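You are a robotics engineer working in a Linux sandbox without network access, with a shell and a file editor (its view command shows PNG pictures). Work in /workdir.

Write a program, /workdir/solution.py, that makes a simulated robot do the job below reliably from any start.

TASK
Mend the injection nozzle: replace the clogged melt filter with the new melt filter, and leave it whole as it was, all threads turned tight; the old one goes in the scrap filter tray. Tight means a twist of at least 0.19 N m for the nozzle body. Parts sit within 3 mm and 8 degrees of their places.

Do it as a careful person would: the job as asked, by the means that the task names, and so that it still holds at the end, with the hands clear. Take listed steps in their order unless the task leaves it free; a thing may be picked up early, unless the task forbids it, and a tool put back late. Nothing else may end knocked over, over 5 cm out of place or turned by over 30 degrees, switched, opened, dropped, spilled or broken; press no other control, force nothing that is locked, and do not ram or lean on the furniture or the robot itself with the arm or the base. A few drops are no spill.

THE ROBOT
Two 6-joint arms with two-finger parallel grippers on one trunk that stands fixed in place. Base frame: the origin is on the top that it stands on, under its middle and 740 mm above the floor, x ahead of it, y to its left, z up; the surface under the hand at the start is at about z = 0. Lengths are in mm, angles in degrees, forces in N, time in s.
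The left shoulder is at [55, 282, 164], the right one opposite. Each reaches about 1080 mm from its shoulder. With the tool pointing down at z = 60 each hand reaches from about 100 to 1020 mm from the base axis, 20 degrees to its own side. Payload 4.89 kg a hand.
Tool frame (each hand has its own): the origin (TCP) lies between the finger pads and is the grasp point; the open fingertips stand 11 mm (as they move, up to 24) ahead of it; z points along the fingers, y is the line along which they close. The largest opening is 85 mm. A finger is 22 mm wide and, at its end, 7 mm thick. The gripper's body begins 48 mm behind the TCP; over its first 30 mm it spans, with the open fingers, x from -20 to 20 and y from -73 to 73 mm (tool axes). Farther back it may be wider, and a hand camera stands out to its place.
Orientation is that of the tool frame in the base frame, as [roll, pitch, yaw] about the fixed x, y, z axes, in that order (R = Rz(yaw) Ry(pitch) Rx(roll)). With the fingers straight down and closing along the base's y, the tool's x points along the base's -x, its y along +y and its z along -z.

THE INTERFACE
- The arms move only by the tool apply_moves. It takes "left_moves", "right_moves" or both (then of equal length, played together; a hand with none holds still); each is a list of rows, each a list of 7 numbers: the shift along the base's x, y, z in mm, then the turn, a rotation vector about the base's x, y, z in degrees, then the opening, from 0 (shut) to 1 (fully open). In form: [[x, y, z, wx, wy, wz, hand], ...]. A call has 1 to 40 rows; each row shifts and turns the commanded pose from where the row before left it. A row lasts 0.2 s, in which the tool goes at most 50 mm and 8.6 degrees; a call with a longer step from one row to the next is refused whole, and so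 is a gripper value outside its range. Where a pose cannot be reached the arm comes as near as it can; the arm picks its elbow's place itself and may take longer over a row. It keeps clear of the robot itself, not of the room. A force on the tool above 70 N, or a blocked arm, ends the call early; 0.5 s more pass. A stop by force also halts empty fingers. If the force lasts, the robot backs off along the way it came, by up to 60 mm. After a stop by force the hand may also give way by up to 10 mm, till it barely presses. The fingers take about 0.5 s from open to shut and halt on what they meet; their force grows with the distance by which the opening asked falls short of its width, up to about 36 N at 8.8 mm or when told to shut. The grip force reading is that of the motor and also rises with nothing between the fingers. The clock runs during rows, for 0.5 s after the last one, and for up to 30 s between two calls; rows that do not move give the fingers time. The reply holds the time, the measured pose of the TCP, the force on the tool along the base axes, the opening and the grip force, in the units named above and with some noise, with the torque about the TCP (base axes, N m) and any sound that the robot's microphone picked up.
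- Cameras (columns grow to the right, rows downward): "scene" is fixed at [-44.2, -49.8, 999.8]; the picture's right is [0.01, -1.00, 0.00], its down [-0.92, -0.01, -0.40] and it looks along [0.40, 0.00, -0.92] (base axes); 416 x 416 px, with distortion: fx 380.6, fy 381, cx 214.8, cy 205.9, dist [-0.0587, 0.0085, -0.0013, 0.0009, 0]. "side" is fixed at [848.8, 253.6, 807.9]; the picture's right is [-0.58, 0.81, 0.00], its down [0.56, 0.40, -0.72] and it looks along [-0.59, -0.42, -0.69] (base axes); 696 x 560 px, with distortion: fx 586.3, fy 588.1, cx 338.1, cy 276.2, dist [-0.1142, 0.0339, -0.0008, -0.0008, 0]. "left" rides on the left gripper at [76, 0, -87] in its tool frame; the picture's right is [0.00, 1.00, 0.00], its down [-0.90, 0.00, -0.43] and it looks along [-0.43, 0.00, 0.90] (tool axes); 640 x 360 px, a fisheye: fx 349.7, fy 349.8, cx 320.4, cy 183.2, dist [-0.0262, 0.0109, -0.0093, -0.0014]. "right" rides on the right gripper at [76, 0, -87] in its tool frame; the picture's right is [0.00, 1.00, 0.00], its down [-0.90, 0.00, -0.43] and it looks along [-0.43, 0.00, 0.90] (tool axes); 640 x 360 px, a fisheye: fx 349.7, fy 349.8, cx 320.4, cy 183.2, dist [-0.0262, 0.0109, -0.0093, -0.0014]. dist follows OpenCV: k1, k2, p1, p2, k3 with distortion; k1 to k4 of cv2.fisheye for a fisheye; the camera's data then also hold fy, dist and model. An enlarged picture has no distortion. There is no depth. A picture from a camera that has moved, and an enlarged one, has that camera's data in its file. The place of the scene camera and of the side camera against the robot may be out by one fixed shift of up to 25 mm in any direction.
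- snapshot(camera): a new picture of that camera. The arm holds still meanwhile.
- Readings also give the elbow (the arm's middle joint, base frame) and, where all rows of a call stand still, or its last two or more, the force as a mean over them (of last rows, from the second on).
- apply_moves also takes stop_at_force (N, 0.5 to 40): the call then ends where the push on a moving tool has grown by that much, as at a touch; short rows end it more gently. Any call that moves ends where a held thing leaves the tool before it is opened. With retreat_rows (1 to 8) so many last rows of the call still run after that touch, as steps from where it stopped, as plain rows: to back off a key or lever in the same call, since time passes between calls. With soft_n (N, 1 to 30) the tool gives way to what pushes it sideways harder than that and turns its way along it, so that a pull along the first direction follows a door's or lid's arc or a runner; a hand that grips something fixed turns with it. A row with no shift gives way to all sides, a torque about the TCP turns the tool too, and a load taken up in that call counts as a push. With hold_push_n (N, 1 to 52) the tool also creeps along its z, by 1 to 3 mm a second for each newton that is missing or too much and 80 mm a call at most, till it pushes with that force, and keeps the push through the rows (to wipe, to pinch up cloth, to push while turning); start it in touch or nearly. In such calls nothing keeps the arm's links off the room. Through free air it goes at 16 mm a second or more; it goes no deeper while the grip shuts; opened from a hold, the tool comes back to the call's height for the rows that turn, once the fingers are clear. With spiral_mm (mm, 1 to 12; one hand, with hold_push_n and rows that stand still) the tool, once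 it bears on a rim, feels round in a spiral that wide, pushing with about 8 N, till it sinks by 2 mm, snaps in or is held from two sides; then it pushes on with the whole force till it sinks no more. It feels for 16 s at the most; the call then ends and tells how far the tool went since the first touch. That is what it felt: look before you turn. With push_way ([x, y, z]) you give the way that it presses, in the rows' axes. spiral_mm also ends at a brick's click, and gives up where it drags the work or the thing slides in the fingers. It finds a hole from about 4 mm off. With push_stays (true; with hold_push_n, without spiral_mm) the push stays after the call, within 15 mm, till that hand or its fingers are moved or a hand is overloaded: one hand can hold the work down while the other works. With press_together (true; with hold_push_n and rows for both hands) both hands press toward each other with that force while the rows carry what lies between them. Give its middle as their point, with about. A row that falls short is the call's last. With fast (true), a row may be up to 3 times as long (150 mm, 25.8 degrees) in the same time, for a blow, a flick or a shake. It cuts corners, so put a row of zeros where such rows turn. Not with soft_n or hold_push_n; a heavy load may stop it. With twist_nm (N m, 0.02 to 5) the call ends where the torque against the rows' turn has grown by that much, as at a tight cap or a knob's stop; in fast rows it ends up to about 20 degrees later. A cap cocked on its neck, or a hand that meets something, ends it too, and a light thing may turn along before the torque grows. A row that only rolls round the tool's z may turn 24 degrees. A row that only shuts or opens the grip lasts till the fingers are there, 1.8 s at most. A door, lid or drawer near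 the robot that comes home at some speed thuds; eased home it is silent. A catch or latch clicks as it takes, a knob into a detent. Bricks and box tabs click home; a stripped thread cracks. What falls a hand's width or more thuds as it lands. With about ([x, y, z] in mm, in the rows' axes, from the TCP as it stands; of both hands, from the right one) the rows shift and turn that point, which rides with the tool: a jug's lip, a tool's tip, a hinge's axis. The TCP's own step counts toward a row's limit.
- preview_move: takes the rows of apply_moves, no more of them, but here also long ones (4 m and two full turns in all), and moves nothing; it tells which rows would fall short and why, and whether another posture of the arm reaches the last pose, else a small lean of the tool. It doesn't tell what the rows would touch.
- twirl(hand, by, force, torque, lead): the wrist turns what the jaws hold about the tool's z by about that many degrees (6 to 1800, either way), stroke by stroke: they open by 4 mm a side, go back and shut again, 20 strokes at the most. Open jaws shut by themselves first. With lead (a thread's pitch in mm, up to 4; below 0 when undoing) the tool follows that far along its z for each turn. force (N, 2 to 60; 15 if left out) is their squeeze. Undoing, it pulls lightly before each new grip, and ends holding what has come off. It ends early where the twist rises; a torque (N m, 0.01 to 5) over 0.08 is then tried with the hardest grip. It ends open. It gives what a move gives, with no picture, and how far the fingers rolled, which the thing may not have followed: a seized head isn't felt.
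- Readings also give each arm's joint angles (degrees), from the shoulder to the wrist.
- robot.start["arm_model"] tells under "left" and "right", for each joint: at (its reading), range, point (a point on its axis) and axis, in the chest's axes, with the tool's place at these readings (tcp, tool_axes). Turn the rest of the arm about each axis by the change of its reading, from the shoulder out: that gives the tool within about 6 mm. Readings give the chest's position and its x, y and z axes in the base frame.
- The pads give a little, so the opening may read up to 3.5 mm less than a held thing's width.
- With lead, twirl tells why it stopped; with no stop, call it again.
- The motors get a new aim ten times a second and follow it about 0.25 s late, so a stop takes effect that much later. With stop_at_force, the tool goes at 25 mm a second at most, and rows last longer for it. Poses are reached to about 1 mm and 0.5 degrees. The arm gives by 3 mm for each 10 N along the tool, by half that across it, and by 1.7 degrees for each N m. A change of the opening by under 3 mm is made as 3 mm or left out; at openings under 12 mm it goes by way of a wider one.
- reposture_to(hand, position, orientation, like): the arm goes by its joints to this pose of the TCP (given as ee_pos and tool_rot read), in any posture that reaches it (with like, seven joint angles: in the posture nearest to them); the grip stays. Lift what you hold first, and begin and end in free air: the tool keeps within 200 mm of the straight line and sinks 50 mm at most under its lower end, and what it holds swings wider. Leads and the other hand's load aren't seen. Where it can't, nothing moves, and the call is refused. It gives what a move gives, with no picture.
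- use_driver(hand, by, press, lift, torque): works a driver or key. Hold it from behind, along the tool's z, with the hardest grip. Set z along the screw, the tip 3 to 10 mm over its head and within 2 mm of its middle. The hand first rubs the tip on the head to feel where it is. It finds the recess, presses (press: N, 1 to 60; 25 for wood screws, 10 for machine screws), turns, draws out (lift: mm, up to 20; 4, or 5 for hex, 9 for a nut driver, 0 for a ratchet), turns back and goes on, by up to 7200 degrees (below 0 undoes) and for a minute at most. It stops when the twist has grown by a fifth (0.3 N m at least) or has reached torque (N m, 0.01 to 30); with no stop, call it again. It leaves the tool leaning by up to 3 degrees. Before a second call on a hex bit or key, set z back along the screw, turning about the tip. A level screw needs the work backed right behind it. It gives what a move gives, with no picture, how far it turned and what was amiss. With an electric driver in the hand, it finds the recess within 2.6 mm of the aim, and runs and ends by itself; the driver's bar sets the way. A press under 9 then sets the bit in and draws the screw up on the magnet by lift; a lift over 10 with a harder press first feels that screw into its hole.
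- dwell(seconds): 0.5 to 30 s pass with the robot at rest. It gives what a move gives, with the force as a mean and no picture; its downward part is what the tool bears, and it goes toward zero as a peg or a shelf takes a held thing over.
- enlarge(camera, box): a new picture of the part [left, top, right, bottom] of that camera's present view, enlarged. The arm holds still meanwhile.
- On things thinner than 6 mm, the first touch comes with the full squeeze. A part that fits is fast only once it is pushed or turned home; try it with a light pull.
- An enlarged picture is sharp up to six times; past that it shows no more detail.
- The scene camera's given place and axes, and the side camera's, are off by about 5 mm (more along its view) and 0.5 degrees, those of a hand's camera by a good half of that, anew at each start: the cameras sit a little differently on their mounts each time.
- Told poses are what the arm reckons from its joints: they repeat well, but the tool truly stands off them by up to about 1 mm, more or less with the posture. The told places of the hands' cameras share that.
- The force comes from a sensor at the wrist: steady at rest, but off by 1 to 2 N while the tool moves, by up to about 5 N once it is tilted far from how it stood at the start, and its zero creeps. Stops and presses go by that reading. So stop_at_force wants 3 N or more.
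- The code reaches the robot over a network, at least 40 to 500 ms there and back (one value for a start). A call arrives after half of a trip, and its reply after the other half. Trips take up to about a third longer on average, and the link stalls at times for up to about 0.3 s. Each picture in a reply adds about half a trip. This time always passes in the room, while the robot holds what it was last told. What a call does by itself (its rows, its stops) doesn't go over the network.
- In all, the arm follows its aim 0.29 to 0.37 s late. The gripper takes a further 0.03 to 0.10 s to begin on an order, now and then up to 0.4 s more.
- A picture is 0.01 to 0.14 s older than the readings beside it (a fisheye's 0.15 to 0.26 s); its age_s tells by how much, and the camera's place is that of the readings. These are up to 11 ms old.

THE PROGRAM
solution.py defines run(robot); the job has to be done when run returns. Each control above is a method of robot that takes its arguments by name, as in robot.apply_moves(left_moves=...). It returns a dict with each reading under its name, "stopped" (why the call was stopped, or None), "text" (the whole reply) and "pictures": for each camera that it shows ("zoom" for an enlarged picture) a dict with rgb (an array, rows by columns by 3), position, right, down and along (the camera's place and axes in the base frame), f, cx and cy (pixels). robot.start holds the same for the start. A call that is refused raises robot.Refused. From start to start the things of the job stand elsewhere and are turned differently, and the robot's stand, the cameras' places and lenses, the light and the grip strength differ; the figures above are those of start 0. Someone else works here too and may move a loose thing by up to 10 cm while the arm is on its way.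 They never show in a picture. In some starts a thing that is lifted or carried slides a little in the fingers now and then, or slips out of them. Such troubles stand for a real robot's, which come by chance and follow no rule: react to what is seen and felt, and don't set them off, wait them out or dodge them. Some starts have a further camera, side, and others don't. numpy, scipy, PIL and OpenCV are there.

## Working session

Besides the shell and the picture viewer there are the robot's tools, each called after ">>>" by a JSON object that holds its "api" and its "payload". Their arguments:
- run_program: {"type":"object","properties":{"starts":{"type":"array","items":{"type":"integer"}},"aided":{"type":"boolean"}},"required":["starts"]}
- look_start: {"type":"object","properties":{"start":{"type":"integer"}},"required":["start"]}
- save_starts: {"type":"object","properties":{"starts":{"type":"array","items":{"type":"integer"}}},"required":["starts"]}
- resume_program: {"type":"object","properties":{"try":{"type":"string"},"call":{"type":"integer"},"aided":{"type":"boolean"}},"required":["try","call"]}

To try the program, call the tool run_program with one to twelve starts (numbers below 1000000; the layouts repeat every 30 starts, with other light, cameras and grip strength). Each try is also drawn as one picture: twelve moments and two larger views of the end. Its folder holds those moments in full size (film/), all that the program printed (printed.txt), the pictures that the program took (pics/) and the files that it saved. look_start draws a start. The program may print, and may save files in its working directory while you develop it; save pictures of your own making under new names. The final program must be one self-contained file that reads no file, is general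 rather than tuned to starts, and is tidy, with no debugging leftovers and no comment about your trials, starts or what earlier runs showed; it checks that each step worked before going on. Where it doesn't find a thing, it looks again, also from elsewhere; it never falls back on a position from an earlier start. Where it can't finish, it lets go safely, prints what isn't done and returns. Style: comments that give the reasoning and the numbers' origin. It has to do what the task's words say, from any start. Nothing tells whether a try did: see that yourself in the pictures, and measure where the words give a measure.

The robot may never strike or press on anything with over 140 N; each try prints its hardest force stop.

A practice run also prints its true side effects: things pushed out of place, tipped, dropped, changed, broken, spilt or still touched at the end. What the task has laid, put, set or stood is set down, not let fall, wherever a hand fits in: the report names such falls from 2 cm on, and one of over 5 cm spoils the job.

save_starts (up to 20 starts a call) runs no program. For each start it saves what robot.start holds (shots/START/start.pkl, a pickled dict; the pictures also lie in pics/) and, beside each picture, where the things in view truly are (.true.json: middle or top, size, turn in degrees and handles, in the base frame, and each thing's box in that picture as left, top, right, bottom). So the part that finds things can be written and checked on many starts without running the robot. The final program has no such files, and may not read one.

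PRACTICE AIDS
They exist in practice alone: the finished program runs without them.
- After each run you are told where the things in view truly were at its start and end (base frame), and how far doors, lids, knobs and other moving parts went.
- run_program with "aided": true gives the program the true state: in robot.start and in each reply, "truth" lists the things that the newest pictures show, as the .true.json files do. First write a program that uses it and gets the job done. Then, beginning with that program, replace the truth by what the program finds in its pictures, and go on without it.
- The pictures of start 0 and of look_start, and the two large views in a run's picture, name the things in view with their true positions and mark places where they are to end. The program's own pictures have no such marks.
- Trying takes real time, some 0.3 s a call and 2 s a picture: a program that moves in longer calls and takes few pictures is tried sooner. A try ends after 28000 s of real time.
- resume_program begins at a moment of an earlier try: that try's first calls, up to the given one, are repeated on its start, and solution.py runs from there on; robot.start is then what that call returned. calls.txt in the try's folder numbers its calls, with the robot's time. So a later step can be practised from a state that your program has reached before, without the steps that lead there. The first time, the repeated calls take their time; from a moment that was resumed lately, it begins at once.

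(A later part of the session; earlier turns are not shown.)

```bash
cd /workdir; cat > summ.py <<'E'
import json,pickle,glob,sys
for s in range(40):
    th={}
    for f in glob.glob(f'shots/{s}/pics/*.true.json'):
        for t in json.load(open(f))['things']:
            th[(t['name'],tuple(t.get('centre',t.get('top'))))]=t
    d=pickle.load(open(f'shots/{s}/start.pkl','rb'))
    print('==',s,list(d['pictures']),d['left_ee_pos'],d['right_ee_pos'],d['chest position'],d['pictures']['scene']['position'],d['pictures']['scene']['rgb'].shape)
    oth=set()
    for (n,c),t in th.items():
        if any(k in n for k in ['filter','nozzle','heater','scrap']) : print('   ',n,c,t['size'],t['yaw'],t.get('foot_top_z'))
        else: oth.add(n)
    print('   ',oth)
E
python3 summ.py
```

```text
== 0 ['scene', 'right', 'left', 'side'] [594.0, 266.3, 332.4] [619.3, -292.0, 323.6] [0.0, -0.1, 164.0] [-44.2 -49.8 999.8] (416, 416, 3)
    new melt filter (313.0, 41.0, 23.0) [18.0, 18.0, 46.0] -177.0 [0.0, 46.0]
    heater band (297.0, -40.0, 78.0) [43.0, 48.0, 32.0] -90.0 [62.0, 94.0]
    nozzle body (300.0, -40.0, 85.0) [41.0, 47.0, 90.0] -90.0 [40.0, 130.0]
    scrap (205.0, 104.0, 4.0) [118.0, 78.0] -79.0 None
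    nozzle leaflet (468.0, -115.0, 133.0) [420.0, 193.0, 265.0] -96.0 [0.0, 265.0]
    {'sealing ring', 'brass bush', 'parts bin'}
== 1 ['scene', 'right', 'left', 'side'] [462.4, 106.8, 373.0] [603.4, -368.3, 321.3] [0.4, -0.0, 164.0] [-16.4  -4.3 963.9] (416, 416, 3)
    new melt filter (377.0, -147.0, 23.0) [18.0, 18.0, 46.0] -50.0 [0.0, 46.0]
    heater band (297.0, -90.0, 78.0) [43.0, 48.0, 32.0] -90.0 [62.0, 94.0]
    nozzle body (300.0, -90.0, 85.0) [41.0, 47.0, 90.0] -90.0 [40.0, 130.0]
    scrap (248.0, 101.0, 4.0) [118.0, 78.0] -89.0 None
    nozzle leaflet (608.0, -67.0, 133.0) [420.0, 193.0, 265.0] -77.0 [0.0, 265.0]
    scrap filter tray (248.0, 101.0, 13.0) [130.0, 90.0, 25.0] -89.0 [0.0, 25.0]
    filter block (290.0, -290.0, 9.0) [90.0, 40.0, 18.0] -90.0 [0.0, 18.0]
    {'sealing ring', 'parts bin'}
== 2 ['scene', 'right', 'left', 'side'] [493.8, 266.5, 318.0] [463.8, -98.2, 374.5] [0.1, 0.1, 163.9] [ 28.8 193.4 959.6] (416, 416, 3)
    new melt filter (147.0, -33.0, 23.0) [18.0, 18.0, 46.0] 106.0 [0.0, 46.0]
    heater band (247.0, 10.0, 78.0) [43.0, 48.0, 32.0] -90.0 [62.0, 94.0]
    nozzle body (250.0, 10.0, 85.0) [41.0, 47.0, 90.0] -90.0 [40.0, 130.0]
    scrap (163.0, 179.0, 4.0) [118.0, 78.0] -86.0 None
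    nozzle leaflet (452.0, 36.0, 133.0) [420.0, 193.0, 265.0] -100.0 [0.0, 265.0]
    filter block (240.0, -190.0, 9.0) [90.0, 40.0, 18.0] -90.0 [0.0, 18.0]
    {'brass bush', 'parts bin'}
== 3 ['scene', 'right', 'left', 'side'] [450.2, 150.1, 409.9] [582.5, -247.8, 354.3] [0.0, 0.0, 164.0] [ -23.7 -186.6  999.3] (416, 416, 3)
    new melt filter (238.0, -120.0, 23.0) [18.0, 18.0, 46.0] 147.0 [0.0, 46.0]
    heater band (247.0, -40.0, 78.0) [43.0, 48.0, 32.0] -90.0 [62.0, 94.0]
    nozzle body (250.0, -40.0, 85.0) [41.0, 47.0, 90.0] -90.0 [40.0, 130.0]
    scrap (169.0, 213.0, 4.0) [118.0, 78.0] -100.0 None
    nozzle leaflet (553.0, -42.0, 133.0) [420.0, 193.0, 265.0] -71.0 [0.0, 265.0]
    {'parts bin'}
== 4 ['scene', 'right', 'left', 'side'] [490.3, 273.7, 370.6] [530.5, -183.8, 332.9] [-0.0, 0.0, 164.1] [-5.000e-01 -1.289e+02  9.981e+02] (416, 416, 3)
    new melt filter (218.0, -98.0, 23.0) [18.0, 18.0, 46.0] 108.0 [0.0, 46.0]
    heater band (247.0, 10.0, 78.0) [43.0, 48.0, 32.0] -90.0 [62.0, 94.0]
    nozzle body (250.0, 10.0, 85.0) [41.0, 47.0, 90.0] -90.0 [40.0, 130.0]
    scrap (105.0, 122.0, 4.0) [118.0, 78.0] -67.0 None
    nozzle leaflet (451.0, 94.0, 133.0) [420.0, 193.0, 265.0] -73.0 [0.0, 265.0]
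    filter block (240.0, -190.0, 9.0) [90.0, 40.0, 18.0] -90.0 [0.0, 18.0]
    {'sealing ring', 'brass bush', 'parts bin'}
== 5 ['scene', 'right', 'left', 'side'] [568.4, 472.4, 405.3] [472.3, -50.4, 390.8] [0.1, -0.1, 164.0] [1184.3  145.1 1059.2] (416, 416, 3)
    new melt filter (719.0, 412.0, 23.0) [18.0, 18.0, 46.0] 17.0 [0.0, 46.0]
    heater band (853.0, 190.0, 78.0) [43.0, 48.0, 32.0] 90.0 [62.0, 94.0]
    nozzle body (850.0, 190.0, 85.0) [41.0, 47.0, 90.0] 90.0 [40.0, 130.0]
    scrap (988.0, 38.0, 4.0) [118.0, 78.0] 112.0 None
    nozzle leaflet (626.0, 151.0, 133.0) [420.0, 193.0, 265.0] 110.0 [0.0, 265.0]
    {'sealing ring', 'parts bin'}
== 6 ['scene', 'right', 'left', 'side'] [596.6, 420.4, 313.1] [474.4, -11.7, 411.1] [0.0, 0.1, 164.1] [ 563.2  169.3 1051.6] (416, 416, 3)
    new melt filter (259.0, -18.0, 23.0) [18.0, 18.0, 46.0] -164.0 [0.0, 46.0]
    heater band (247.0, 60.0, 78.0) [43.0, 48.0, 32.0] -90.0 [62.0, 94.0]
    nozzle body (250.0, 60.0, 85.0) [41.0, 47.0, 90.0] -90.0 [40.0, 130.0]
    scrap (130.0, 190.0, 4.0) [118.0, 78.0] -98.0 None
    nozzle leaflet (454.0, -36.0, 133.0) [420.0, 193.0, 265.0] -77.0 [0.0, 265.0]
    {'brass bush', 'parts bin'}
== 7 ['scene', 'right', 'left', 'side'] [502.9, 248.1, 333.9] [467.4, -81.8, 344.0] [-0.1, 0.0, 164.0] [1063.2  137.3  948.5] (416, 416, 3)
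    new melt filter (826.0, 111.0, 23.0) [18.0, 18.0, 46.0] 125.0 [0.0, 46.0]
    heater band (853.0, 190.0, 78.0) [43.0, 48.0, 32.0] 90.0 [62.0, 94.0]
    nozzle body (850.0, 190.0, 85.0) [41.0, 47.0, 90.0] 90.0 [40.0, 130.0]
    scrap (852.0, -90.0, 4.0) [118.0, 78.0] 81.0 None
    nozzle leaflet (639.0, 73.0, 133.0) [420.0, 193.0, 265.0] 101.0 [0.0, 265.0]
    {'brass bush', 'parts bin'}
== 8 ['scene', 'right', 'left', 'side'] [560.5, -19.0, 317.0] [466.0, -583.1, 399.2] [-0.1, 0.1, 163.9] [-82.4  11.3 820.7] (416, 416, 3)
    new melt filter (324.0, -203.0, 23.0) [18.0, 18.0, 46.0] -57.0 [0.0, 46.0]
    heater band (247.0, -140.0, 78.0) [43.0, 48.0, 32.0] -90.0 [62.0, 94.0]
    nozzle body (250.0, -140.0, 85.0) [41.0, 47.0, 90.0] -90.0 [40.0, 130.0]
    scrap (171.0, 128.0, 4.0) [118.0, 78.0] -88.0 None
    nozzle leaflet (541.0, -141.0, 133.0) [420.0, 193.0, 265.0] -85.0 [0.0, 265.0]
    {'sealing ring', 'parts bin'}
== 9 ['scene', 'right', 'left', 'side'] [507.7, 239.5, 338.6] [539.7, -154.7, 380.4] [0.1, 0.1, 164.0] [  5.4 -31.  991.3] (416, 416, 3)
    new melt filter (260.0, -89.0, 23.0) [18.0, 18.0, 46.0] 106.0 [0.0, 46.0]
    heater band (297.0, 10.0, 78.0) [43.0, 48.0, 32.0] -90.0 [62.0, 94.0]
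    nozzle body (300.0, 10.0, 85.0) [41.0, 47.0, 90.0] -90.0 [40.0, 130.0]
    scrap (178.0, 130.0, 4.0) [118.0, 78.0] -94.0 None
    nozzle leaflet (503.0, 136.0, 133.0) [420.0, 193.0, 265.0] -81.0 [0.0, 265.0]
    filter block (290.0, -190.0, 9.0) [90.0, 40.0, 18.0] -90.0 [0.0, 18.0]
    {'brass bush', 'parts bin'}
== 10 ['scene', 'right', 'left', 'side'] [541.8, 147.2, 318.1] [613.5, -426.8, 305.3] [0.1, 0.0, 164.2] [  84.   171.2 1013.8] (416, 416, 3)
    new melt filter (176.0, -168.0, 23.0) [18.0, 18.0, 46.0] 156.0 [0.0, 46.0]
    heater band (297.0, -40.0, 78.0) [43.0, 48.0, 32.0] -90.0 [62.0, 94.0]
    nozzle body (300.0, -40.0, 85.0) [41.0, 47.0, 90.0] -90.0 [40.0, 130.0]
    scrap (200.0, 116.0, 4.0) [118.0, 78.0] -68.0 None
    nozzle leaflet (556.0, -71.0, 133.0) [420.0, 193.0, 265.0] -103.0 [0.0, 265.0]
    {'sealing ring', 'brass bush', 'parts bin'}
== 11 ['scene', 'right', 'left', 'side'] [460.1, 321.4, 368.4] [465.6, -92.1, 354.4] [-0.0, -0.1, 163.9] [1098.   -15.4 1023.6] (416, 416, 3)
    new melt filter (930.0, 169.0, 23.0) [18.0, 18.0, 46.0] -81.0 [0.0, 46.0]
    heater band (853.0, 190.0, 78.0) [43.0, 48.0, 32.0] 90.0 [62.0, 94.0]
    nozzle body (850.0, 190.0, 85.0) [41.0, 47.0, 90.0] 90.0 [40.0, 130.0]
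    scrap (958.0, -23.0, 4.0) [118.0, 78.0] 100.0 None
    nozzle leaflet (582.0, 279.0, 133.0) [420.0, 193.0, 265.0] 76.0 [0.0, 265.0]
    {'brass bush', 'parts bin'}
== 12 ['scene', 'right', 'left', 'side'] [488.5, 276.5, 399.0] [555.0, -79.9, 361.0] [-0.0, 0.0, 164.0] [1040.1  115.6  990.8] (416, 416, 3)
    new melt filter (834.0, 259.0, 23.0) [18.0, 18.0, 46.0] 36.0 [0.0, 46.0]
    heater band (753.0, 190.0, 78.0) [43.0, 48.0, 32.0] 90.0 [62.0, 94.0]
    nozzle body (750.0, 190.0, 85.0) [41.0, 47.0, 90.0] 90.0 [40.0, 130.0]
    scrap (749.0, -64.0, 4.0) [118.0, 78.0] 116.0 None
    nozzle leaflet (474.0, 278.0, 133.0) [420.0, 193.0, 265.0] 102.0 [0.0, 265.0]
    scrap filter tray (749.0, -64.0, 13.0) [130.0, 90.0, 25.0] 116.0 [0.0, 25.0]
    {'brass bush', 'parts bin'}
== 13 ['scene', 'right', 'left', 'side'] [568.1, 452.2, 378.1] [540.5, -149.0, 344.8] [0.0, 0.1, 164.0] [ 953.4   40.  1094.5] (416, 416, 3)
    new melt filter (949.0, 191.0, 23.0) [18.0, 18.0, 46.0] 92.0 [0.0, 46.0]
    heater band (853.0, 190.0, 78.0) [43.0, 48.0, 32.0] 90.0 [62.0, 94.0]
    nozzle body (850.0, 190.0, 85.0) [41.0, 47.0, 90.0] 90.0 [40.0, 130.0]
    scrap (1003.0, 43.0, 4.0) [118.0, 78.0] 110.0 None
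    nozzle leaflet (681.0, 102.0, 133.0) [420.0, 193.0, 265.0] 84.0 [0.0, 265.0]
    {'brass bush', 'parts bin'}
== 14 ['scene', 'right', 'left', 'side'] [511.8, 230.7, 405.1] [458.7, -121.3, 385.3] [-0.0, 0.1, 164.1] [ -88.5  -25.7 1018.1] (416, 416, 3)
    new melt filter (93.0, -154.0, 23.0) [18.0, 18.0, 46.0] 7.0 [0.0, 46.0]
    heater band (197.0, 10.0, 78.0) [43.0, 48.0, 32.0] -90.0 [62.0, 94.0]
    nozzle body (200.0, 10.0, 85.0) [41.0, 47.0, 90.0] -90.0 [40.0, 130.0]
    scrap (162.0, 212.0, 4.0) [118.0, 78.0] -85.0 None
    nozzle leaflet (474.0, 15.0, 133.0) [420.0, 193.0, 265.0] -70.0 [0.0, 265.0]
    set()
== 15 ['scene', 'right', 'left', 'side'] [599.8, 304.1, 339.3] [545.2, -131.3, 344.3] [0.1, 0.1, 164.2] [935.9  82.7 996.9] (416, 416, 3)
    new melt filter (856.0, 92.0, 23.0) [18.0, 18.0, 46.0] 145.0 [0.0, 46.0]
    heater band (853.0, 190.0, 78.0) [43.0, 48.0, 32.0] 90.0 [62.0, 94.0]
    nozzle body (850.0, 190.0, 85.0) [41.0, 47.0, 90.0] 90.0 [40.0, 130.0]
    scrap (869.0, -53.0, 4.0) [118.0, 78.0] 94.0 None
    nozzle leaflet (669.0, 132.0, 133.0) [420.0, 193.0, 265.0] 93.0 [0.0, 265.0]
    filter block (860.0, 390.0, 9.0) [90.0, 40.0, 18.0] 90.0 [0.0, 18.0]
    {'brass bush', 'parts bin'}
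== 16 ['scene', 'right', 'left', 'side'] [556.4, 73.2, 313.7] [456.0, -382.3, 408.2] [0.1, -0.0, 163.9] [ -35.  -105.7  988.2] (416, 416, 3)
    new melt filter (310.0, -158.0, 23.0) [18.0, 18.0, 46.0] 47.0 [0.0, 46.0]
    heater band (247.0, -90.0, 78.0) [43.0, 48.0, 32.0] -90.0 [62.0, 94.0]
    nozzle body (250.0, -90.0, 85.0) [41.0, 47.0, 90.0] -90.0 [40.0, 130.0]
    scrap (177.0, 118.0, 4.0) [118.0, 78.0] -61.0 None
    nozzle leaflet (534.0, -149.0, 133.0) [420.0, 193.0, 265.0] -79.0 [0.0, 265.0]
    {'brass bush'}
== 17 ['scene', 'right', 'left', 'side'] [629.5, 465.3, 331.5] [537.4, -160.6, 327.4] [0.0, 0.1, 163.9] [  -9.1  -79.9 1053.8] (416, 416, 3)
    new melt filter (123.0, -48.0, 23.0) [18.0, 18.0, 46.0] -76.0 [0.0, 46.0]
    heater band (247.0, 10.0, 78.0) [43.0, 48.0, 32.0] -90.0 [62.0, 94.0]
    nozzle body (250.0, 10.0, 85.0) [41.0, 47.0, 90.0] -90.0 [40.0, 130.0]
    scrap (196.0, 194.0, 4.0) [118.0, 78.0] -57.0 None
    nozzle leaflet (517.0, 146.0, 133.0) [420.0, 193.0, 265.0] -80.0 [0.0, 265.0]
    filter block (240.0, -190.0, 9.0) [90.0, 40.0, 18.0] -90.0 [0.0, 18.0]
    {'brass bush', 'parts bin'}
== 18 ['scene', 'right', 'left', 'side'] [465.8, 92.4, 359.5] [593.2, -348.0, 325.6] [0.1, -0.0, 164.1] [-98.2  24.1 811.6] (416, 416, 3)
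    new melt filter (194.0, -137.0, 23.0) [18.0, 18.0, 46.0] 80.0 [0.0, 46.0]
    heater band (197.0, -40.0, 78.0) [43.0, 48.0, 32.0] -90.0 [62.0, 94.0]
    nozzle body (200.0, -40.0, 85.0) [41.0, 47.0, 90.0] -90.0 [40.0, 130.0]
    scrap (66.0, 177.0, 4.0) [118.0, 78.0] -62.0 None
    nozzle leaflet (366.0, -1.0, 133.0) [420.0, 193.0, 265.0] -85.0 [0.0, 265.0]
    {'sealing ring', 'parts bin'}
== 19 ['scene', 'right', 'left', 'side'] [561.2, 3.2, 359.5] [519.1, -615.2, 330.8] [-0.2, -0.1, 164.1] [-114.5 -162.1 1371.5] (416, 416, 3)
    new melt filter (276.0, -217.0, 23.0) [18.0, 18.0, 46.0] -90.0 [0.0, 46.0]
    heater band (297.0, -140.0, 78.0) [43.0, 48.0, 32.0] -90.0 [62.0, 94.0]
    nozzle body (300.0, -140.0, 85.0) [41.0, 47.0, 90.0] -90.0 [40.0, 130.0]
    scrap (184.0, -16.0, 4.0) [118.0, 78.0] -76.0 None
    nozzle leaflet (558.0, -15.0, 133.0) [420.0, 193.0, 265.0] -74.0 [0.0, 265.0]
    {'sealing ring', 'parts bin'}
== 20 ['scene', 'right', 'left', 'side'] [613.9, 320.7, 308.8] [450.1, -151.0, 401.9] [0.2, -0.1, 163.9] [ 213.3    4.6 1080.6] (416, 416, 3)
    new melt filter (186.0, 22.0, 23.0) [18.0, 18.0, 46.0] -145.0 [0.0, 46.0]
    heater band (297.0, -40.0, 78.0) [43.0, 48.0, 32.0] -90.0 [62.0, 94.0]
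    nozzle body (300.0, -40.0, 85.0) [41.0, 47.0, 90.0] -90.0 [40.0, 130.0]
    scrap (342.0, 127.0, 4.0) [118.0, 78.0] -64.0 None
    nozzle leaflet (572.0, -104.0, 133.0) [420.0, 193.0, 265.0] -83.0 [0.0, 265.0]
    filter block (290.0, -240.0, 9.0) [90.0, 40.0, 18.0] -90.0 [0.0, 18.0]
    {'brass bush', 'parts bin'}
== 21 ['scene', 'right', 'left', 'side'] [511.2, 231.6, 362.1] [510.6, -233.1, 381.1] [-0.2, -0.1, 164.1] [-26.7  45.1 969.5] (416, 416, 3)
    new melt filter (246.0, -87.0, 23.0) [18.0, 18.0, 46.0] 1.0 [0.0, 46.0]
    heater band (297.0, -40.0, 78.0) [43.0, 48.0, 32.0] -90.0 [62.0, 94.0]
    nozzle body (300.0, -40.0, 85.0) [41.0, 47.0, 90.0] -90.0 [40.0, 130.0]
    scrap (193.0, 197.0, 4.0) [118.0, 78.0] -107.0 None
    nozzle leaflet (608.0, -60.0, 133.0) [420.0, 193.0, 265.0] -107.0 [0.0, 265.0]
    filter block (290.0, -240.0, 9.0) [90.0, 40.0, 18.0] -90.0 [0.0, 18.0]
    {'brass bush', 'parts bin'}
== 22 ['scene', 'right', 'left', 'side'] [466.6, 85.8, 377.5] [470.4, -396.1, 352.0] [-0.0, 0.1, 164.1] [ 19.9 128.5 962.9] (416, 416, 3)
    new melt filter (246.0, -37.0, 23.0) [18.0, 18.0, 46.0] -102.0 [0.0, 46.0]
    heater band (297.0, -140.0, 78.0) [43.0, 48.0, 32.0] -90.0 [62.0, 94.0]
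    nozzle body (300.0, -140.0, 85.0) [41.0, 47.0, 90.0] -90.0 [40.0, 130.0]
    scrap (347.0, 127.0, 4.0) [118.0, 78.0] -75.0 None
    nozzle leaflet (556.0, -81.0, 133.0) [420.0, 193.0, 265.0] -93.0 [0.0, 265.0]
    scrap filter tray (347.0, 127.0, 13.0) [130.0, 90.0, 25.0] -75.0 [0.0, 25.0]
    filter block (290.0, -340.0, 9.0) [90.0, 40.0, 18.0] -90.0 [0.0, 18.0]
    {'sealing ring'}
== 23 ['scene', 'right', 'left', 'side'] [554.0, 88.9, 333.7] [488.4, -276.5, 405.3] [-0.1, 0.1, 163.9] [ 220.1   59.6 1012.6] (416, 416, 3)
    new melt filter (312.0, -108.0, 23.0) [18.0, 18.0, 46.0] 135.0 [0.0, 46.0]
    heater band (247.0, -90.0, 78.0) [43.0, 48.0, 32.0] -90.0 [62.0, 94.0]
    nozzle body (250.0, -90.0, 85.0) [41.0, 47.0, 90.0] -90.0 [40.0, 130.0]
    scrap (209.0, 153.0, 4.0) [118.0, 78.0] -98.0 None
    nozzle leaflet (474.0, -59.0, 133.0) [420.0, 193.0, 265.0] -82.0 [0.0, 265.0]
    set()
== 24 ['scene', 'right', 'left', 'side'] [464.7, 97.3, 397.6] [569.5, -420.0, 362.8] [0.1, 0.1, 163.9] [ 183.2 -168.4 1086.9] (416, 416, 3)
    new melt filter (336.0, -108.0, 23.0) [18.0, 18.0, 46.0] -170.0 [0.0, 46.0]
    heater band (247.0, -90.0, 78.0) [43.0, 48.0, 32.0] -90.0 [62.0, 94.0]
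    nozzle body (250.0, -90.0, 85.0) [41.0, 47.0, 90.0] -90.0 [40.0, 130.0]
    scrap (172.0, 103.0, 4.0) [118.0, 78.0] -64.0 None
    nozzle leaflet (524.0, -218.0, 133.0) [420.0, 193.0, 265.0] -92.0 [0.0, 265.0]
    {'sealing ring', 'parts bin'}
== 25 ['scene', 'right', 'left', 'side'] [561.3, 1.2, 318.9] [444.3, -526.3, 363.2] [-0.1, 0.0, 163.9] [ 216.6   44.2 1005.5] (416, 416, 3)
    new melt filter (222.0, -380.0, 23.0) [18.0, 18.0, 46.0] 105.0 [0.0, 46.0]
    heater band (297.0, -140.0, 78.0) [43.0, 48.0, 32.0] -90.0 [62.0, 94.0]
    nozzle body (300.0, -140.0, 85.0) [41.0, 47.0, 90.0] -90.0 [40.0, 130.0]
    scrap (213.0, 97.0, 4.0) [118.0, 78.0] -102.0 None
    nozzle leaflet (494.0, -180.0, 133.0) [420.0, 193.0, 265.0] -78.0 [0.0, 265.0]
    filter block (290.0, -340.0, 9.0) [90.0, 40.0, 18.0] -90.0 [0.0, 18.0]
    {'sealing ring', 'parts bin'}
== 26 ['scene', 'right', 'left', 'side'] [531.4, 179.8, 331.2] [494.8, -264.6, 395.3] [0.1, 0.1, 164.2] [ 16.2  58.6 997.2] (416, 416, 3)
    new melt filter (291.0, -126.0, 23.0) [18.0, 18.0, 46.0] -14.0 [0.0, 46.0]
    heater band (297.0, -40.0, 78.0) [43.0, 48.0, 32.0] -90.0 [62.0, 94.0]
    nozzle body (300.0, -40.0, 85.0) [41.0, 47.0, 90.0] -90.0 [40.0, 130.0]
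    scrap (165.0, 137.0, 4.0) [118.0, 78.0] -106.0 None
    nozzle leaflet (488.0, -16.0, 133.0) [420.0, 193.0, 265.0] -100.0 [0.0, 265.0]
    filter block (290.0, -240.0, 9.0) [90.0, 40.0, 18.0] -90.0 [0.0, 18.0]
    {'brass bush', 'parts bin'}
== 27 ['scene', 'right', 'left', 'side'] [557.8, 56.6, 382.9] [577.5, -431.8, 345.4] [0.0, -0.1, 163.9] [ -85.8  194.6 1359.2] (416, 416, 3)
    new melt filter (150.0, -122.0, 23.0) [18.0, 18.0, 46.0] -4.0 [0.0, 46.0]
    heater band (247.0, -90.0, 78.0) [43.0, 48.0, 32.0] -90.0 [62.0, 94.0]
    nozzle body (250.0, -90.0, 85.0) [41.0, 47.0, 90.0] -90.0 [40.0, 130.0]
    scrap (135.0, 96.0, 4.0) [118.0, 78.0] -53.0 None
    nozzle leaflet (523.0, -41.0, 133.0) [420.0, 193.0, 265.0] -102.0 [0.0, 265.0]
    {'sealing ring', 'parts bin'}
== 28 ['scene', 'right', 'left', 'side'] [554.5, 86.1, 355.3] [467.4, -310.4, 409.5] [-0.1, 0.1, 164.1] [-81.3  -7.8 821.2] (416, 416, 3)
    new melt filter (261.0, -190.0, 23.0) [18.0, 18.0, 46.0] -159.0 [0.0, 46.0]
    heater band (297.0, -90.0, 78.0) [43.0, 48.0, 32.0] -90.0 [62.0, 94.0]
    nozzle body (300.0, -90.0, 85.0) [41.0, 47.0, 90.0] -90.0 [40.0, 130.0]
    scrap (250.0, 127.0, 4.0) [118.0, 78.0] -93.0 None
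    nozzle leaflet (476.0, -37.0, 133.0) [420.0, 193.0, 265.0] -97.0 [0.0, 265.0]
    filter block (290.0, -290.0, 9.0) [90.0, 40.0, 18.0] -90.0 [0.0, 18.0]
    set()
== 29 ['scene', 'right', 'left', 'side'] [560.5, -6.5, 308.8] [525.7, -553.7, 309.4] [-0.0, 0.0, 163.9] [-89.6 -11.6 815.1] (416, 416, 3)
    new melt filter (281.0, -237.0, 23.0) [18.0, 18.0, 46.0] -164.0 [0.0, 46.0]
    heater band (247.0, -140.0, 78.0) [43.0, 48.0, 32.0] -90.0 [62.0, 94.0]
    nozzle body (250.0, -140.0, 85.0) [41.0, 47.0, 90.0] -90.0 [40.0, 130.0]
    scrap (156.0, 62.0, 4.0) [118.0, 78.0] -126.0 None
    nozzle leaflet (422.0, -89.0, 133.0) [420.0, 193.0, 265.0] -93.0 [0.0, 265.0]
    {'sealing ring', 'parts bin'}
== 30 ['scene', 'right', 'left', 'side'] [534.7, 260.8, 326.9] [501.1, -251.5, 308.5] [-0.0, -0.1, 164.1] [-86.9  14.9 817.5] (416, 416, 3)
    new melt filter (313.0, 41.0, 23.0) [18.0, 18.0, 46.0] -177.0 [0.0, 46.0]
    heater band (297.0, -40.0, 78.0) [43.0, 48.0, 32.0] -90.0 [62.0, 94.0]
    nozzle body (300.0, -40.0, 85.0) [41.0, 47.0, 90.0] -90.0 [40.0, 130.0]
    scrap (205.0, 104.0, 4.0) [118.0, 78.0] -79.0 None
    nozzle leaflet (468.0, -115.0, 133.0) [420.0, 193.0, 265.0] -96.0 [0.0, 265.0]
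    filter block (290.0, -240.0, 9.0) [90.0, 40.0, 18.0] -90.0 [0.0, 18.0]
    {'brass bush', 'parts bin'}
== 31 ['scene', 'right', 'left', 'side'] [556.4, 72.0, 346.8] [483.8, -368.7, 402.2] [-0.2, 0.1, 163.9] [ 238.4 -155.2 1011. ] (416, 416, 3)
    new melt filter (377.0, -146.0, 23.0) [18.0, 18.0, 46.0] -50.0 [0.0, 46.0]
    heater band (297.0, -90.0, 78.0) [43.0, 48.0, 32.0] -90.0 [62.0, 94.0]
    nozzle body (300.0, -90.0, 85.0) [41.0, 47.0, 90.0] -90.0 [40.0, 130.0]
    scrap (248.0, 101.0, 4.0) [118.0, 78.0] -89.0 None
    nozzle leaflet (608.0, -67.0, 133.0) [420.0, 193.0, 265.0] -77.0 [0.0, 265.0]
    filter block (290.0, -290.0, 9.0) [90.0, 40.0, 18.0] -90.0 [0.0, 18.0]
    set()
== 32 ['scene', 'right', 'left', 'side'] [564.3, 354.7, 406.1] [462.3, -108.3, 399.5] [0.0, -0.1, 164.0] [ 102.   -74.  1045.6] (416, 416, 3)
    new melt filter (147.0, -33.0, 23.0) [18.0, 18.0, 46.0] 106.0 [0.0, 46.0]
    heater band (247.0, 10.0, 78.0) [43.0, 48.0, 32.0] -90.0 [62.0, 94.0]
    nozzle body (250.0, 10.0, 85.0) [41.0, 47.0, 90.0] -90.0 [40.0, 130.0]
    scrap (163.0, 179.0, 4.0) [118.0, 78.0] -86.0 None
    nozzle leaflet (452.0, 36.0, 133.0) [420.0, 193.0, 265.0] -100.0 [0.0, 265.0]
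    {'brass bush', 'parts bin'}
== 33 ['scene', 'right', 'left', 'side'] [513.8, 225.3, 314.0] [518.3, -215.5, 386.3] [0.1, -0.0, 164.1] [-56.1 125.8 990.5] (416, 416, 3)
    new melt filter (238.0, -120.0, 23.0) [18.0, 18.0, 46.0] 147.0 [0.0, 46.0]
    heater band (247.0, -40.0, 78.0) [43.0, 48.0, 32.0] -90.0 [62.0, 94.0]
    nozzle body (250.0, -40.0, 85.0) [41.0, 47.0, 90.0] -90.0 [40.0, 130.0]
    scrap (169.0, 213.0, 4.0) [118.0, 78.0] -100.0 None
    nozzle leaflet (553.0, -42.0, 133.0) [420.0, 193.0, 265.0] -71.0 [0.0, 265.0]
    {'brass bush', 'parts bin'}
== 34 ['scene', 'right', 'left', 'side'] [524.6, 315.2, 332.7] [524.2, -201.2, 382.2] [-0.0, 0.1, 163.9] [ -55.   -65.6 1027.7] (416, 416, 3)
    new melt filter (218.0, -98.0, 23.0) [18.0, 18.0, 46.0] 108.0 [0.0, 46.0]
    heater band (247.0, 10.0, 78.0) [43.0, 48.0, 32.0] -90.0 [62.0, 94.0]
    nozzle body (250.0, 10.0, 85.0) [41.0, 47.0, 90.0] -90.0 [40.0, 130.0]
    scrap (105.0, 122.0, 4.0) [118.0, 78.0] -67.0 None
    nozzle leaflet (451.0, 93.0, 133.0) [420.0, 193.0, 265.0] -73.0 [0.0, 265.0]
    {'brass bush', 'parts bin'}
== 35 ['scene', 'right', 'left', 'side'] [456.0, 383.6, 306.3] [468.8, -73.6, 406.3] [-0.0, -0.0, 163.8] [1010.    95.1 1113. ] (416, 416, 3)
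    new melt filter (719.0, 412.0, 23.0) [18.0, 18.0, 46.0] 17.0 [0.0, 46.0]
    heater band (853.0, 190.0, 78.0) [43.0, 48.0, 32.0] 90.0 [62.0, 94.0]
    nozzle body (850.0, 190.0, 85.0) [41.0, 47.0, 90.0] 90.0 [40.0, 130.0]
    scrap (988.0, 38.0, 4.0) [118.0, 78.0] 112.0 None
    nozzle leaflet (626.0, 151.0, 133.0) [420.0, 193.0, 265.0] 110.0 [0.0, 265.0]
    {'parts bin'}
== 36 ['scene', 'right', 'left', 'side'] [521.7, 484.1, 338.7] [554.2, -88.4, 332.4] [0.0, 0.2, 163.9] [ 137.8   42.7 1083.7] (416, 416, 3)
    new melt filter (259.0, -18.0, 23.0) [18.0, 18.0, 46.0] -164.0 [0.0, 46.0]
    heater band (247.0, 60.0, 78.0) [43.0, 48.0, 32.0] -90.0 [62.0, 94.0]
    nozzle body (250.0, 60.0, 85.0) [41.0, 47.0, 90.0] -90.0 [40.0, 130.0]
    scrap (130.0, 190.0, 4.0) [118.0, 78.0] -98.0 None
    nozzle leaflet (454.0, -36.0, 133.0) [420.0, 193.0, 265.0] -77.0 [0.0, 265.0]
    {'brass bush', 'parts bin'}
== 37 ['scene', 'right', 'left', 'side'] [484.3, 352.3, 393.4] [533.1, -174.2, 336.2] [-0.1, -0.1, 163.9] [1016.1  -68.8 1024.2] (416, 416, 3)
    new melt filter (826.0, 111.0, 23.0) [18.0, 18.0, 46.0] 125.0 [0.0, 46.0]
    heater band (853.0, 190.0, 78.0) [43.0, 48.0, 32.0] 90.0 [62.0, 94.0]
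    nozzle body (850.0, 190.0, 85.0) [41.0, 47.0, 90.0] 90.0 [40.0, 130.0]
    scrap (852.0, -90.0, 4.0) [118.0, 78.0] 81.0 None
    nozzle leaflet (639.0, 73.0, 133.0) [420.0, 193.0, 265.0] 101.0 [0.0, 265.0]
    {'brass bush', 'parts bin'}
== 38 ['scene', 'right', 'left', 'side'] [560.0, 28.7, 344.9] [469.3, -517.8, 409.0] [0.0, -0.0, 163.9] [  15.1 -126.  1064.2] (416, 416, 3)
    new melt filter (324.0, -202.0, 23.0) [18.0, 18.0, 46.0] -57.0 [0.0, 46.0]
    heater band (247.0, -140.0, 78.0) [43.0, 48.0, 32.0] -90.0 [62.0, 94.0]
    nozzle body (250.0, -140.0, 85.0) [41.0, 47.0, 90.0] -90.0 [40.0, 130.0]
    scrap (171.0, 128.0, 4.0) [118.0, 78.0] -88.0 None
    nozzle leaflet (541.0, -140.0, 133.0) [420.0, 193.0, 265.0] -84.0 [0.0, 265.0]
    {'sealing ring', 'parts bin'}
== 39 ['scene', 'right', 'left', 'side'] [491.4, 270.8, 351.3] [534.3, -170.7, 359.5] [0.1, 0.0, 163.9] [-27.6   1.6 979.9] (416, 416, 3)
    new melt filter (260.0, -89.0, 23.0) [18.0, 18.0, 46.0] 106.0 [0.0, 46.0]
    heater band (297.0, 10.0, 78.0) [43.0, 48.0, 32.0] -90.0 [62.0, 94.0]
    nozzle body (300.0, 10.0, 85.0) [41.0, 47.0, 90.0] -90.0 [40.0, 130.0]
    scrap (178.0, 130.0, 4.0) [118.0, 78.0] -94.0 None
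    nozzle leaflet (503.0, 136.0, 133.0) [420.0, 193.0, 265.0] -81.0 [0.0, 265.0]
    filter block (290.0, -190.0, 9.0) [90.0, 40.0, 18.0] -90.0 [0.0, 18.0]
    {'brass bush', 'parts bin'}
```

```bash
cd /workdir; cat > mont.py <<'E'
import sys,cv2,numpy as np
def mont(files,out,cols=4,w=None,labels=None):
    ims=[cv2.imread(f) if isinstance(f,str) else f for f in files]
    if w: ims=[cv2.resize(i,(w,int(i.shape[0]*w/i.shape[1])),interpolation=cv2.INTER_AREA if w<i.shape[1] else cv2.INTER_CUBIC) for i in ims]
    H=max(i.shape[0] for i in ims);W=max(i.shape[1] for i in ims)
    rows=(len(ims)+cols-1)//cols
    M=np.zeros((rows*H,cols*W,3),np.uint8)
    for k,i in enumerate(ims):
        i=i.copy()
        lab=labels[k] if labels else (files[k][-28:] if isinstance(files[k],str) else str(k))
        cv2.putText(i,str(lab),(3,14),0,0.45,(0,255,255),1)
        M[k//cols*H:k//cols*H+i.shape[0],k%cols*W:k%cols*W+i.shape[1]]=i
    cv2.imwrite(out,M)
if __name__=='__main__':
    mont(sys.argv[4:],sys.argv[1],int(sys.argv[2]),int(sys.argv[3]) or None)
E
mkdir -p v; python3 mont.py v/m.png 4 0 shots/{0,1,2,3,5,6,7,8,12,13,18,19}/pics/000_scene.png
cat > solution.py <<'E'
def run(robot):
    r=robot.enlarge(camera="scene",box=[155,105,340,230]); print(r['text']); print({k:v for k,v in r['pictures']['zoom'].items() if k!='rgb'}, r['pictures']['zoom']['rgb'].shape)
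    robot.enlarge(camera="scene",box=[155,105,255,175])
    robot.enlarge(camera="scene",box=[240,115,340,185])
    robot.enlarge(camera="scene",box=[155,160,255,230])
    robot.enlarge(camera="scene",box=[240,160,340,230])
    robot.enlarge(camera="scene",box=[170,200,250,270])
    robot.enlarge(camera="side",box=[340,300,460,420])
E
```

```text
(no output)
```

View /workdir/v/m.png

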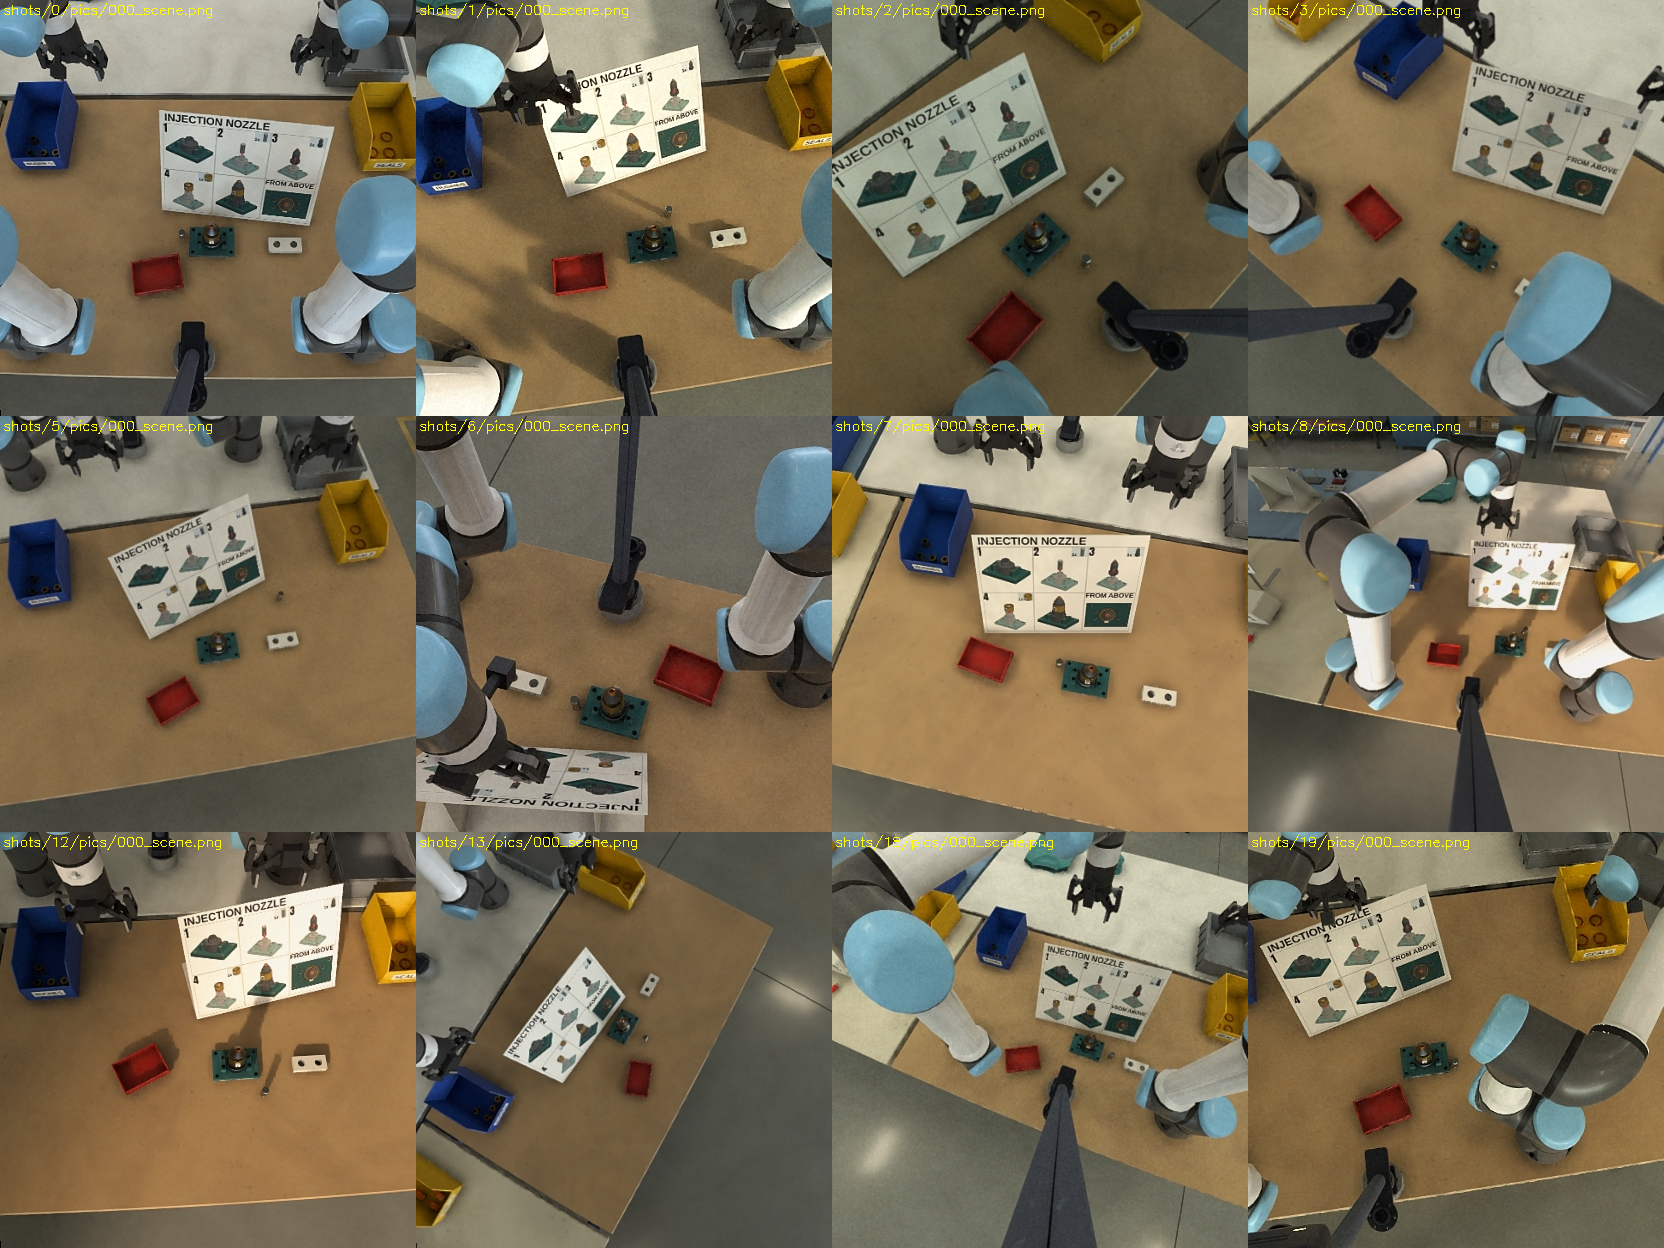

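>>> {"api": "run_program", "payload": {"starts": [0], "aided": true}}

```text
start 0: the program ran to its end; ended at 3 s after 7 calls; force stops 0; side effects: none; picture: runs/003_start0/film.png
truly, at the start (base frame, mm): new melt filter middle [313.0, 41.0, 23.0], turned -177.0 degrees; heater band middle [297.0, -40.0, 78.0], turned -90.0 degrees; nozzle body middle [300.0, -40.0, 85.0], turned -90.0 degrees; scrap top [205.0, 104.0, 4.0], turned -79.0 degrees; nozzle leaflet middle [468.0, -115.0, 133.0], turned -96.0 degrees; brass bush middle [576.0, 440.0, 15.0], turned 180.0 degrees; parts bin middle [650.0, 480.0, 60.0], turned -89.0 degrees; brass bush middle [574.0, 479.0, 15.0], turned 180.0 degrees; parts bin middle [650.0, -560.0, 60.0], turned -89.0 degrees; sealing ring middle [591.0, -532.0, 8.0], turned 180.0 degrees; brass bush middle [574.0, 520.0, 15.0], turned 180.0 degrees; brass bush middle [626.0, 522.0, 15.0], turned 180.0 degrees; sealing ring middle [589.0, -586.0, 8.0], turned 180.0 degrees; sealing ring middle [649.0, -588.0, 8.0], turned 180.0 degrees
truly, at the end (base frame, mm): new melt filter middle [313.0, 41.0, 23.0], turned -177.0 degrees; heater band middle [297.0, -40.0, 78.0], turned -90.0 degrees; nozzle body middle [300.0, -40.0, 85.0], turned -90.0 degrees; scrap top [205.0, 104.0, 4.0], turned -79.0 degrees; nozzle leaflet middle [468.0, -115.0, 133.0], turned -96.0 degrees; brass bush middle [576.0, 440.0, 15.0], turned 180.0 degrees; parts bin middle [650.0, 480.0, 60.0], turned -89.0 degrees; brass bush middle [574.0, 479.0, 15.0], turned 180.0 degrees; parts bin middle [650.0, -560.0, 60.0], turned -89.0 degrees; sealing ring middle [591.0, -532.0, 8.0], turned 180.0 degrees; brass bush middle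 [574.0, 520.0, 15.0], turned 180.0 degrees; brass bush middle [626.0, 522.0, 15.0], turned 180.0 degrees; sealing ring middle [589.0, -586.0, 8.0], turned 180.0 degrees; sealing ring middle [649.0, -588.0, 8.0], turned 180.0 degrees
2.23 times; it has an f, cx and cy of its own
{'position': array([-44.2, -49.8, 999.8]), 'right': array([ 0.0115, -0.9999,  0.    ]), 'down': array([-0.9162, -0.0105, -0.4006]), 'along': array([ 0.4006,  0.0046, -0.9162]), 'f': 849.5, 'cx': 134.1, 'cy': 294.1, 'age_s': 0.093} (416, 416, 3)
```

```bash
cd /workdir; ls -R runs/003_start0 | head -60; python3 mont.py v/m.png 3 620 runs/003_start0/pics/00[2-7]*zoom.png
```

```text
runs/003_start0:
calls.txt
film
film.png
pics
printed.txt
solution.py

runs/003_start0/film:
00_0s.png
01_0s.png
02_0s.png
03_0s.png
04_0s.png
05_0s.png
06_3s.png
07_3s.png
08_3s.png
09_3s.png
10_3s.png
11_3s.png

runs/003_start0/pics:
000_left.json
000_left.png
000_right.json
000_right.png
000_scene.json
000_scene.png
000_side.json
000_side.png
001_zoom.json
001_zoom.png
002_zoom.json
002_zoom.png
003_zoom.json
003_zoom.png
004_zoom.json
004_zoom.png
005_zoom.json
005_zoom.png
006_zoom.json
006_zoom.png
007_zoom.json
007_zoom.png
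```

View /workdir/v/m.png

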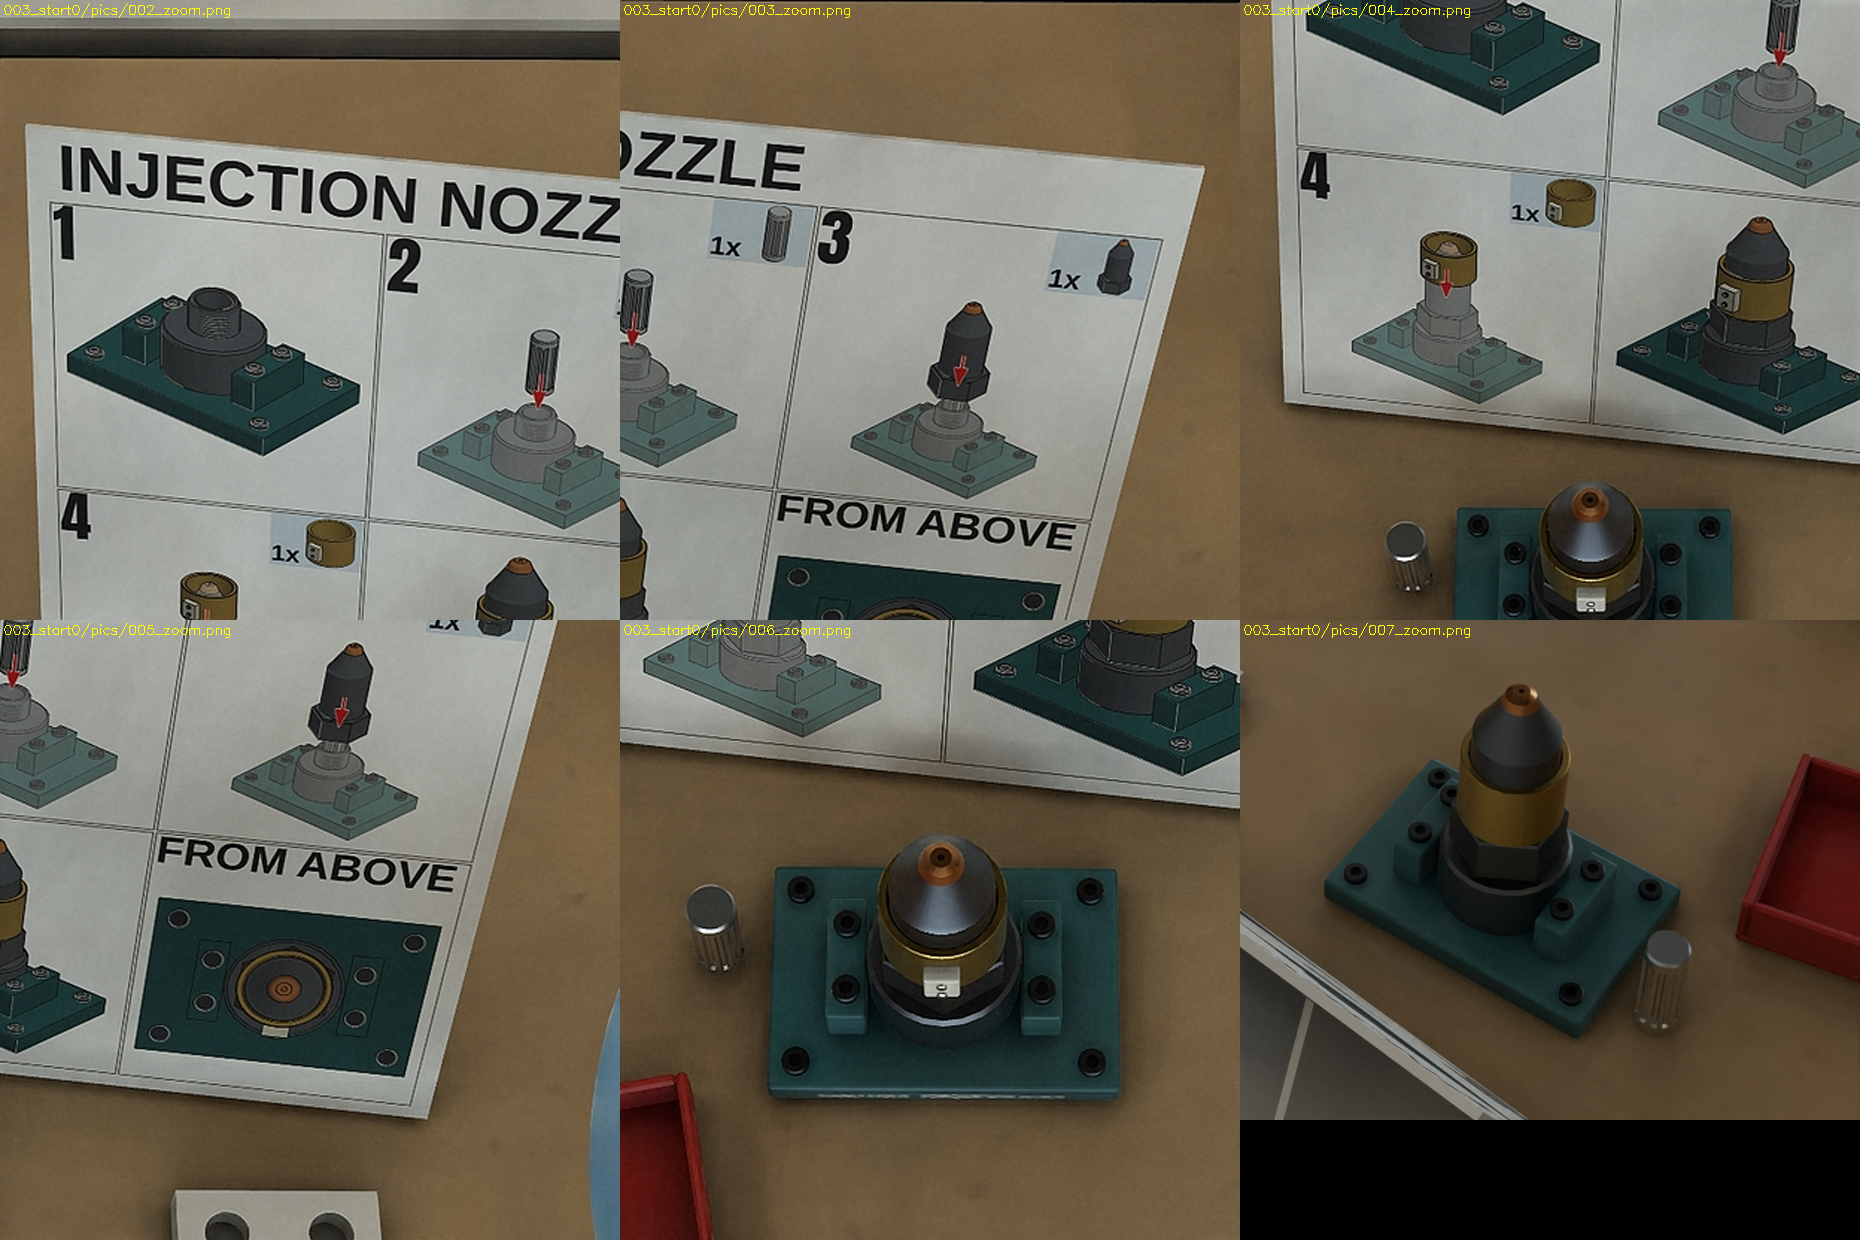

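```bash
cd /workdir; python3 mont.py v/m.png 3 620 shots/{5,7,11,12,13,15,14,18,29}/pics/000_side.png
```

```text
(no output)
```

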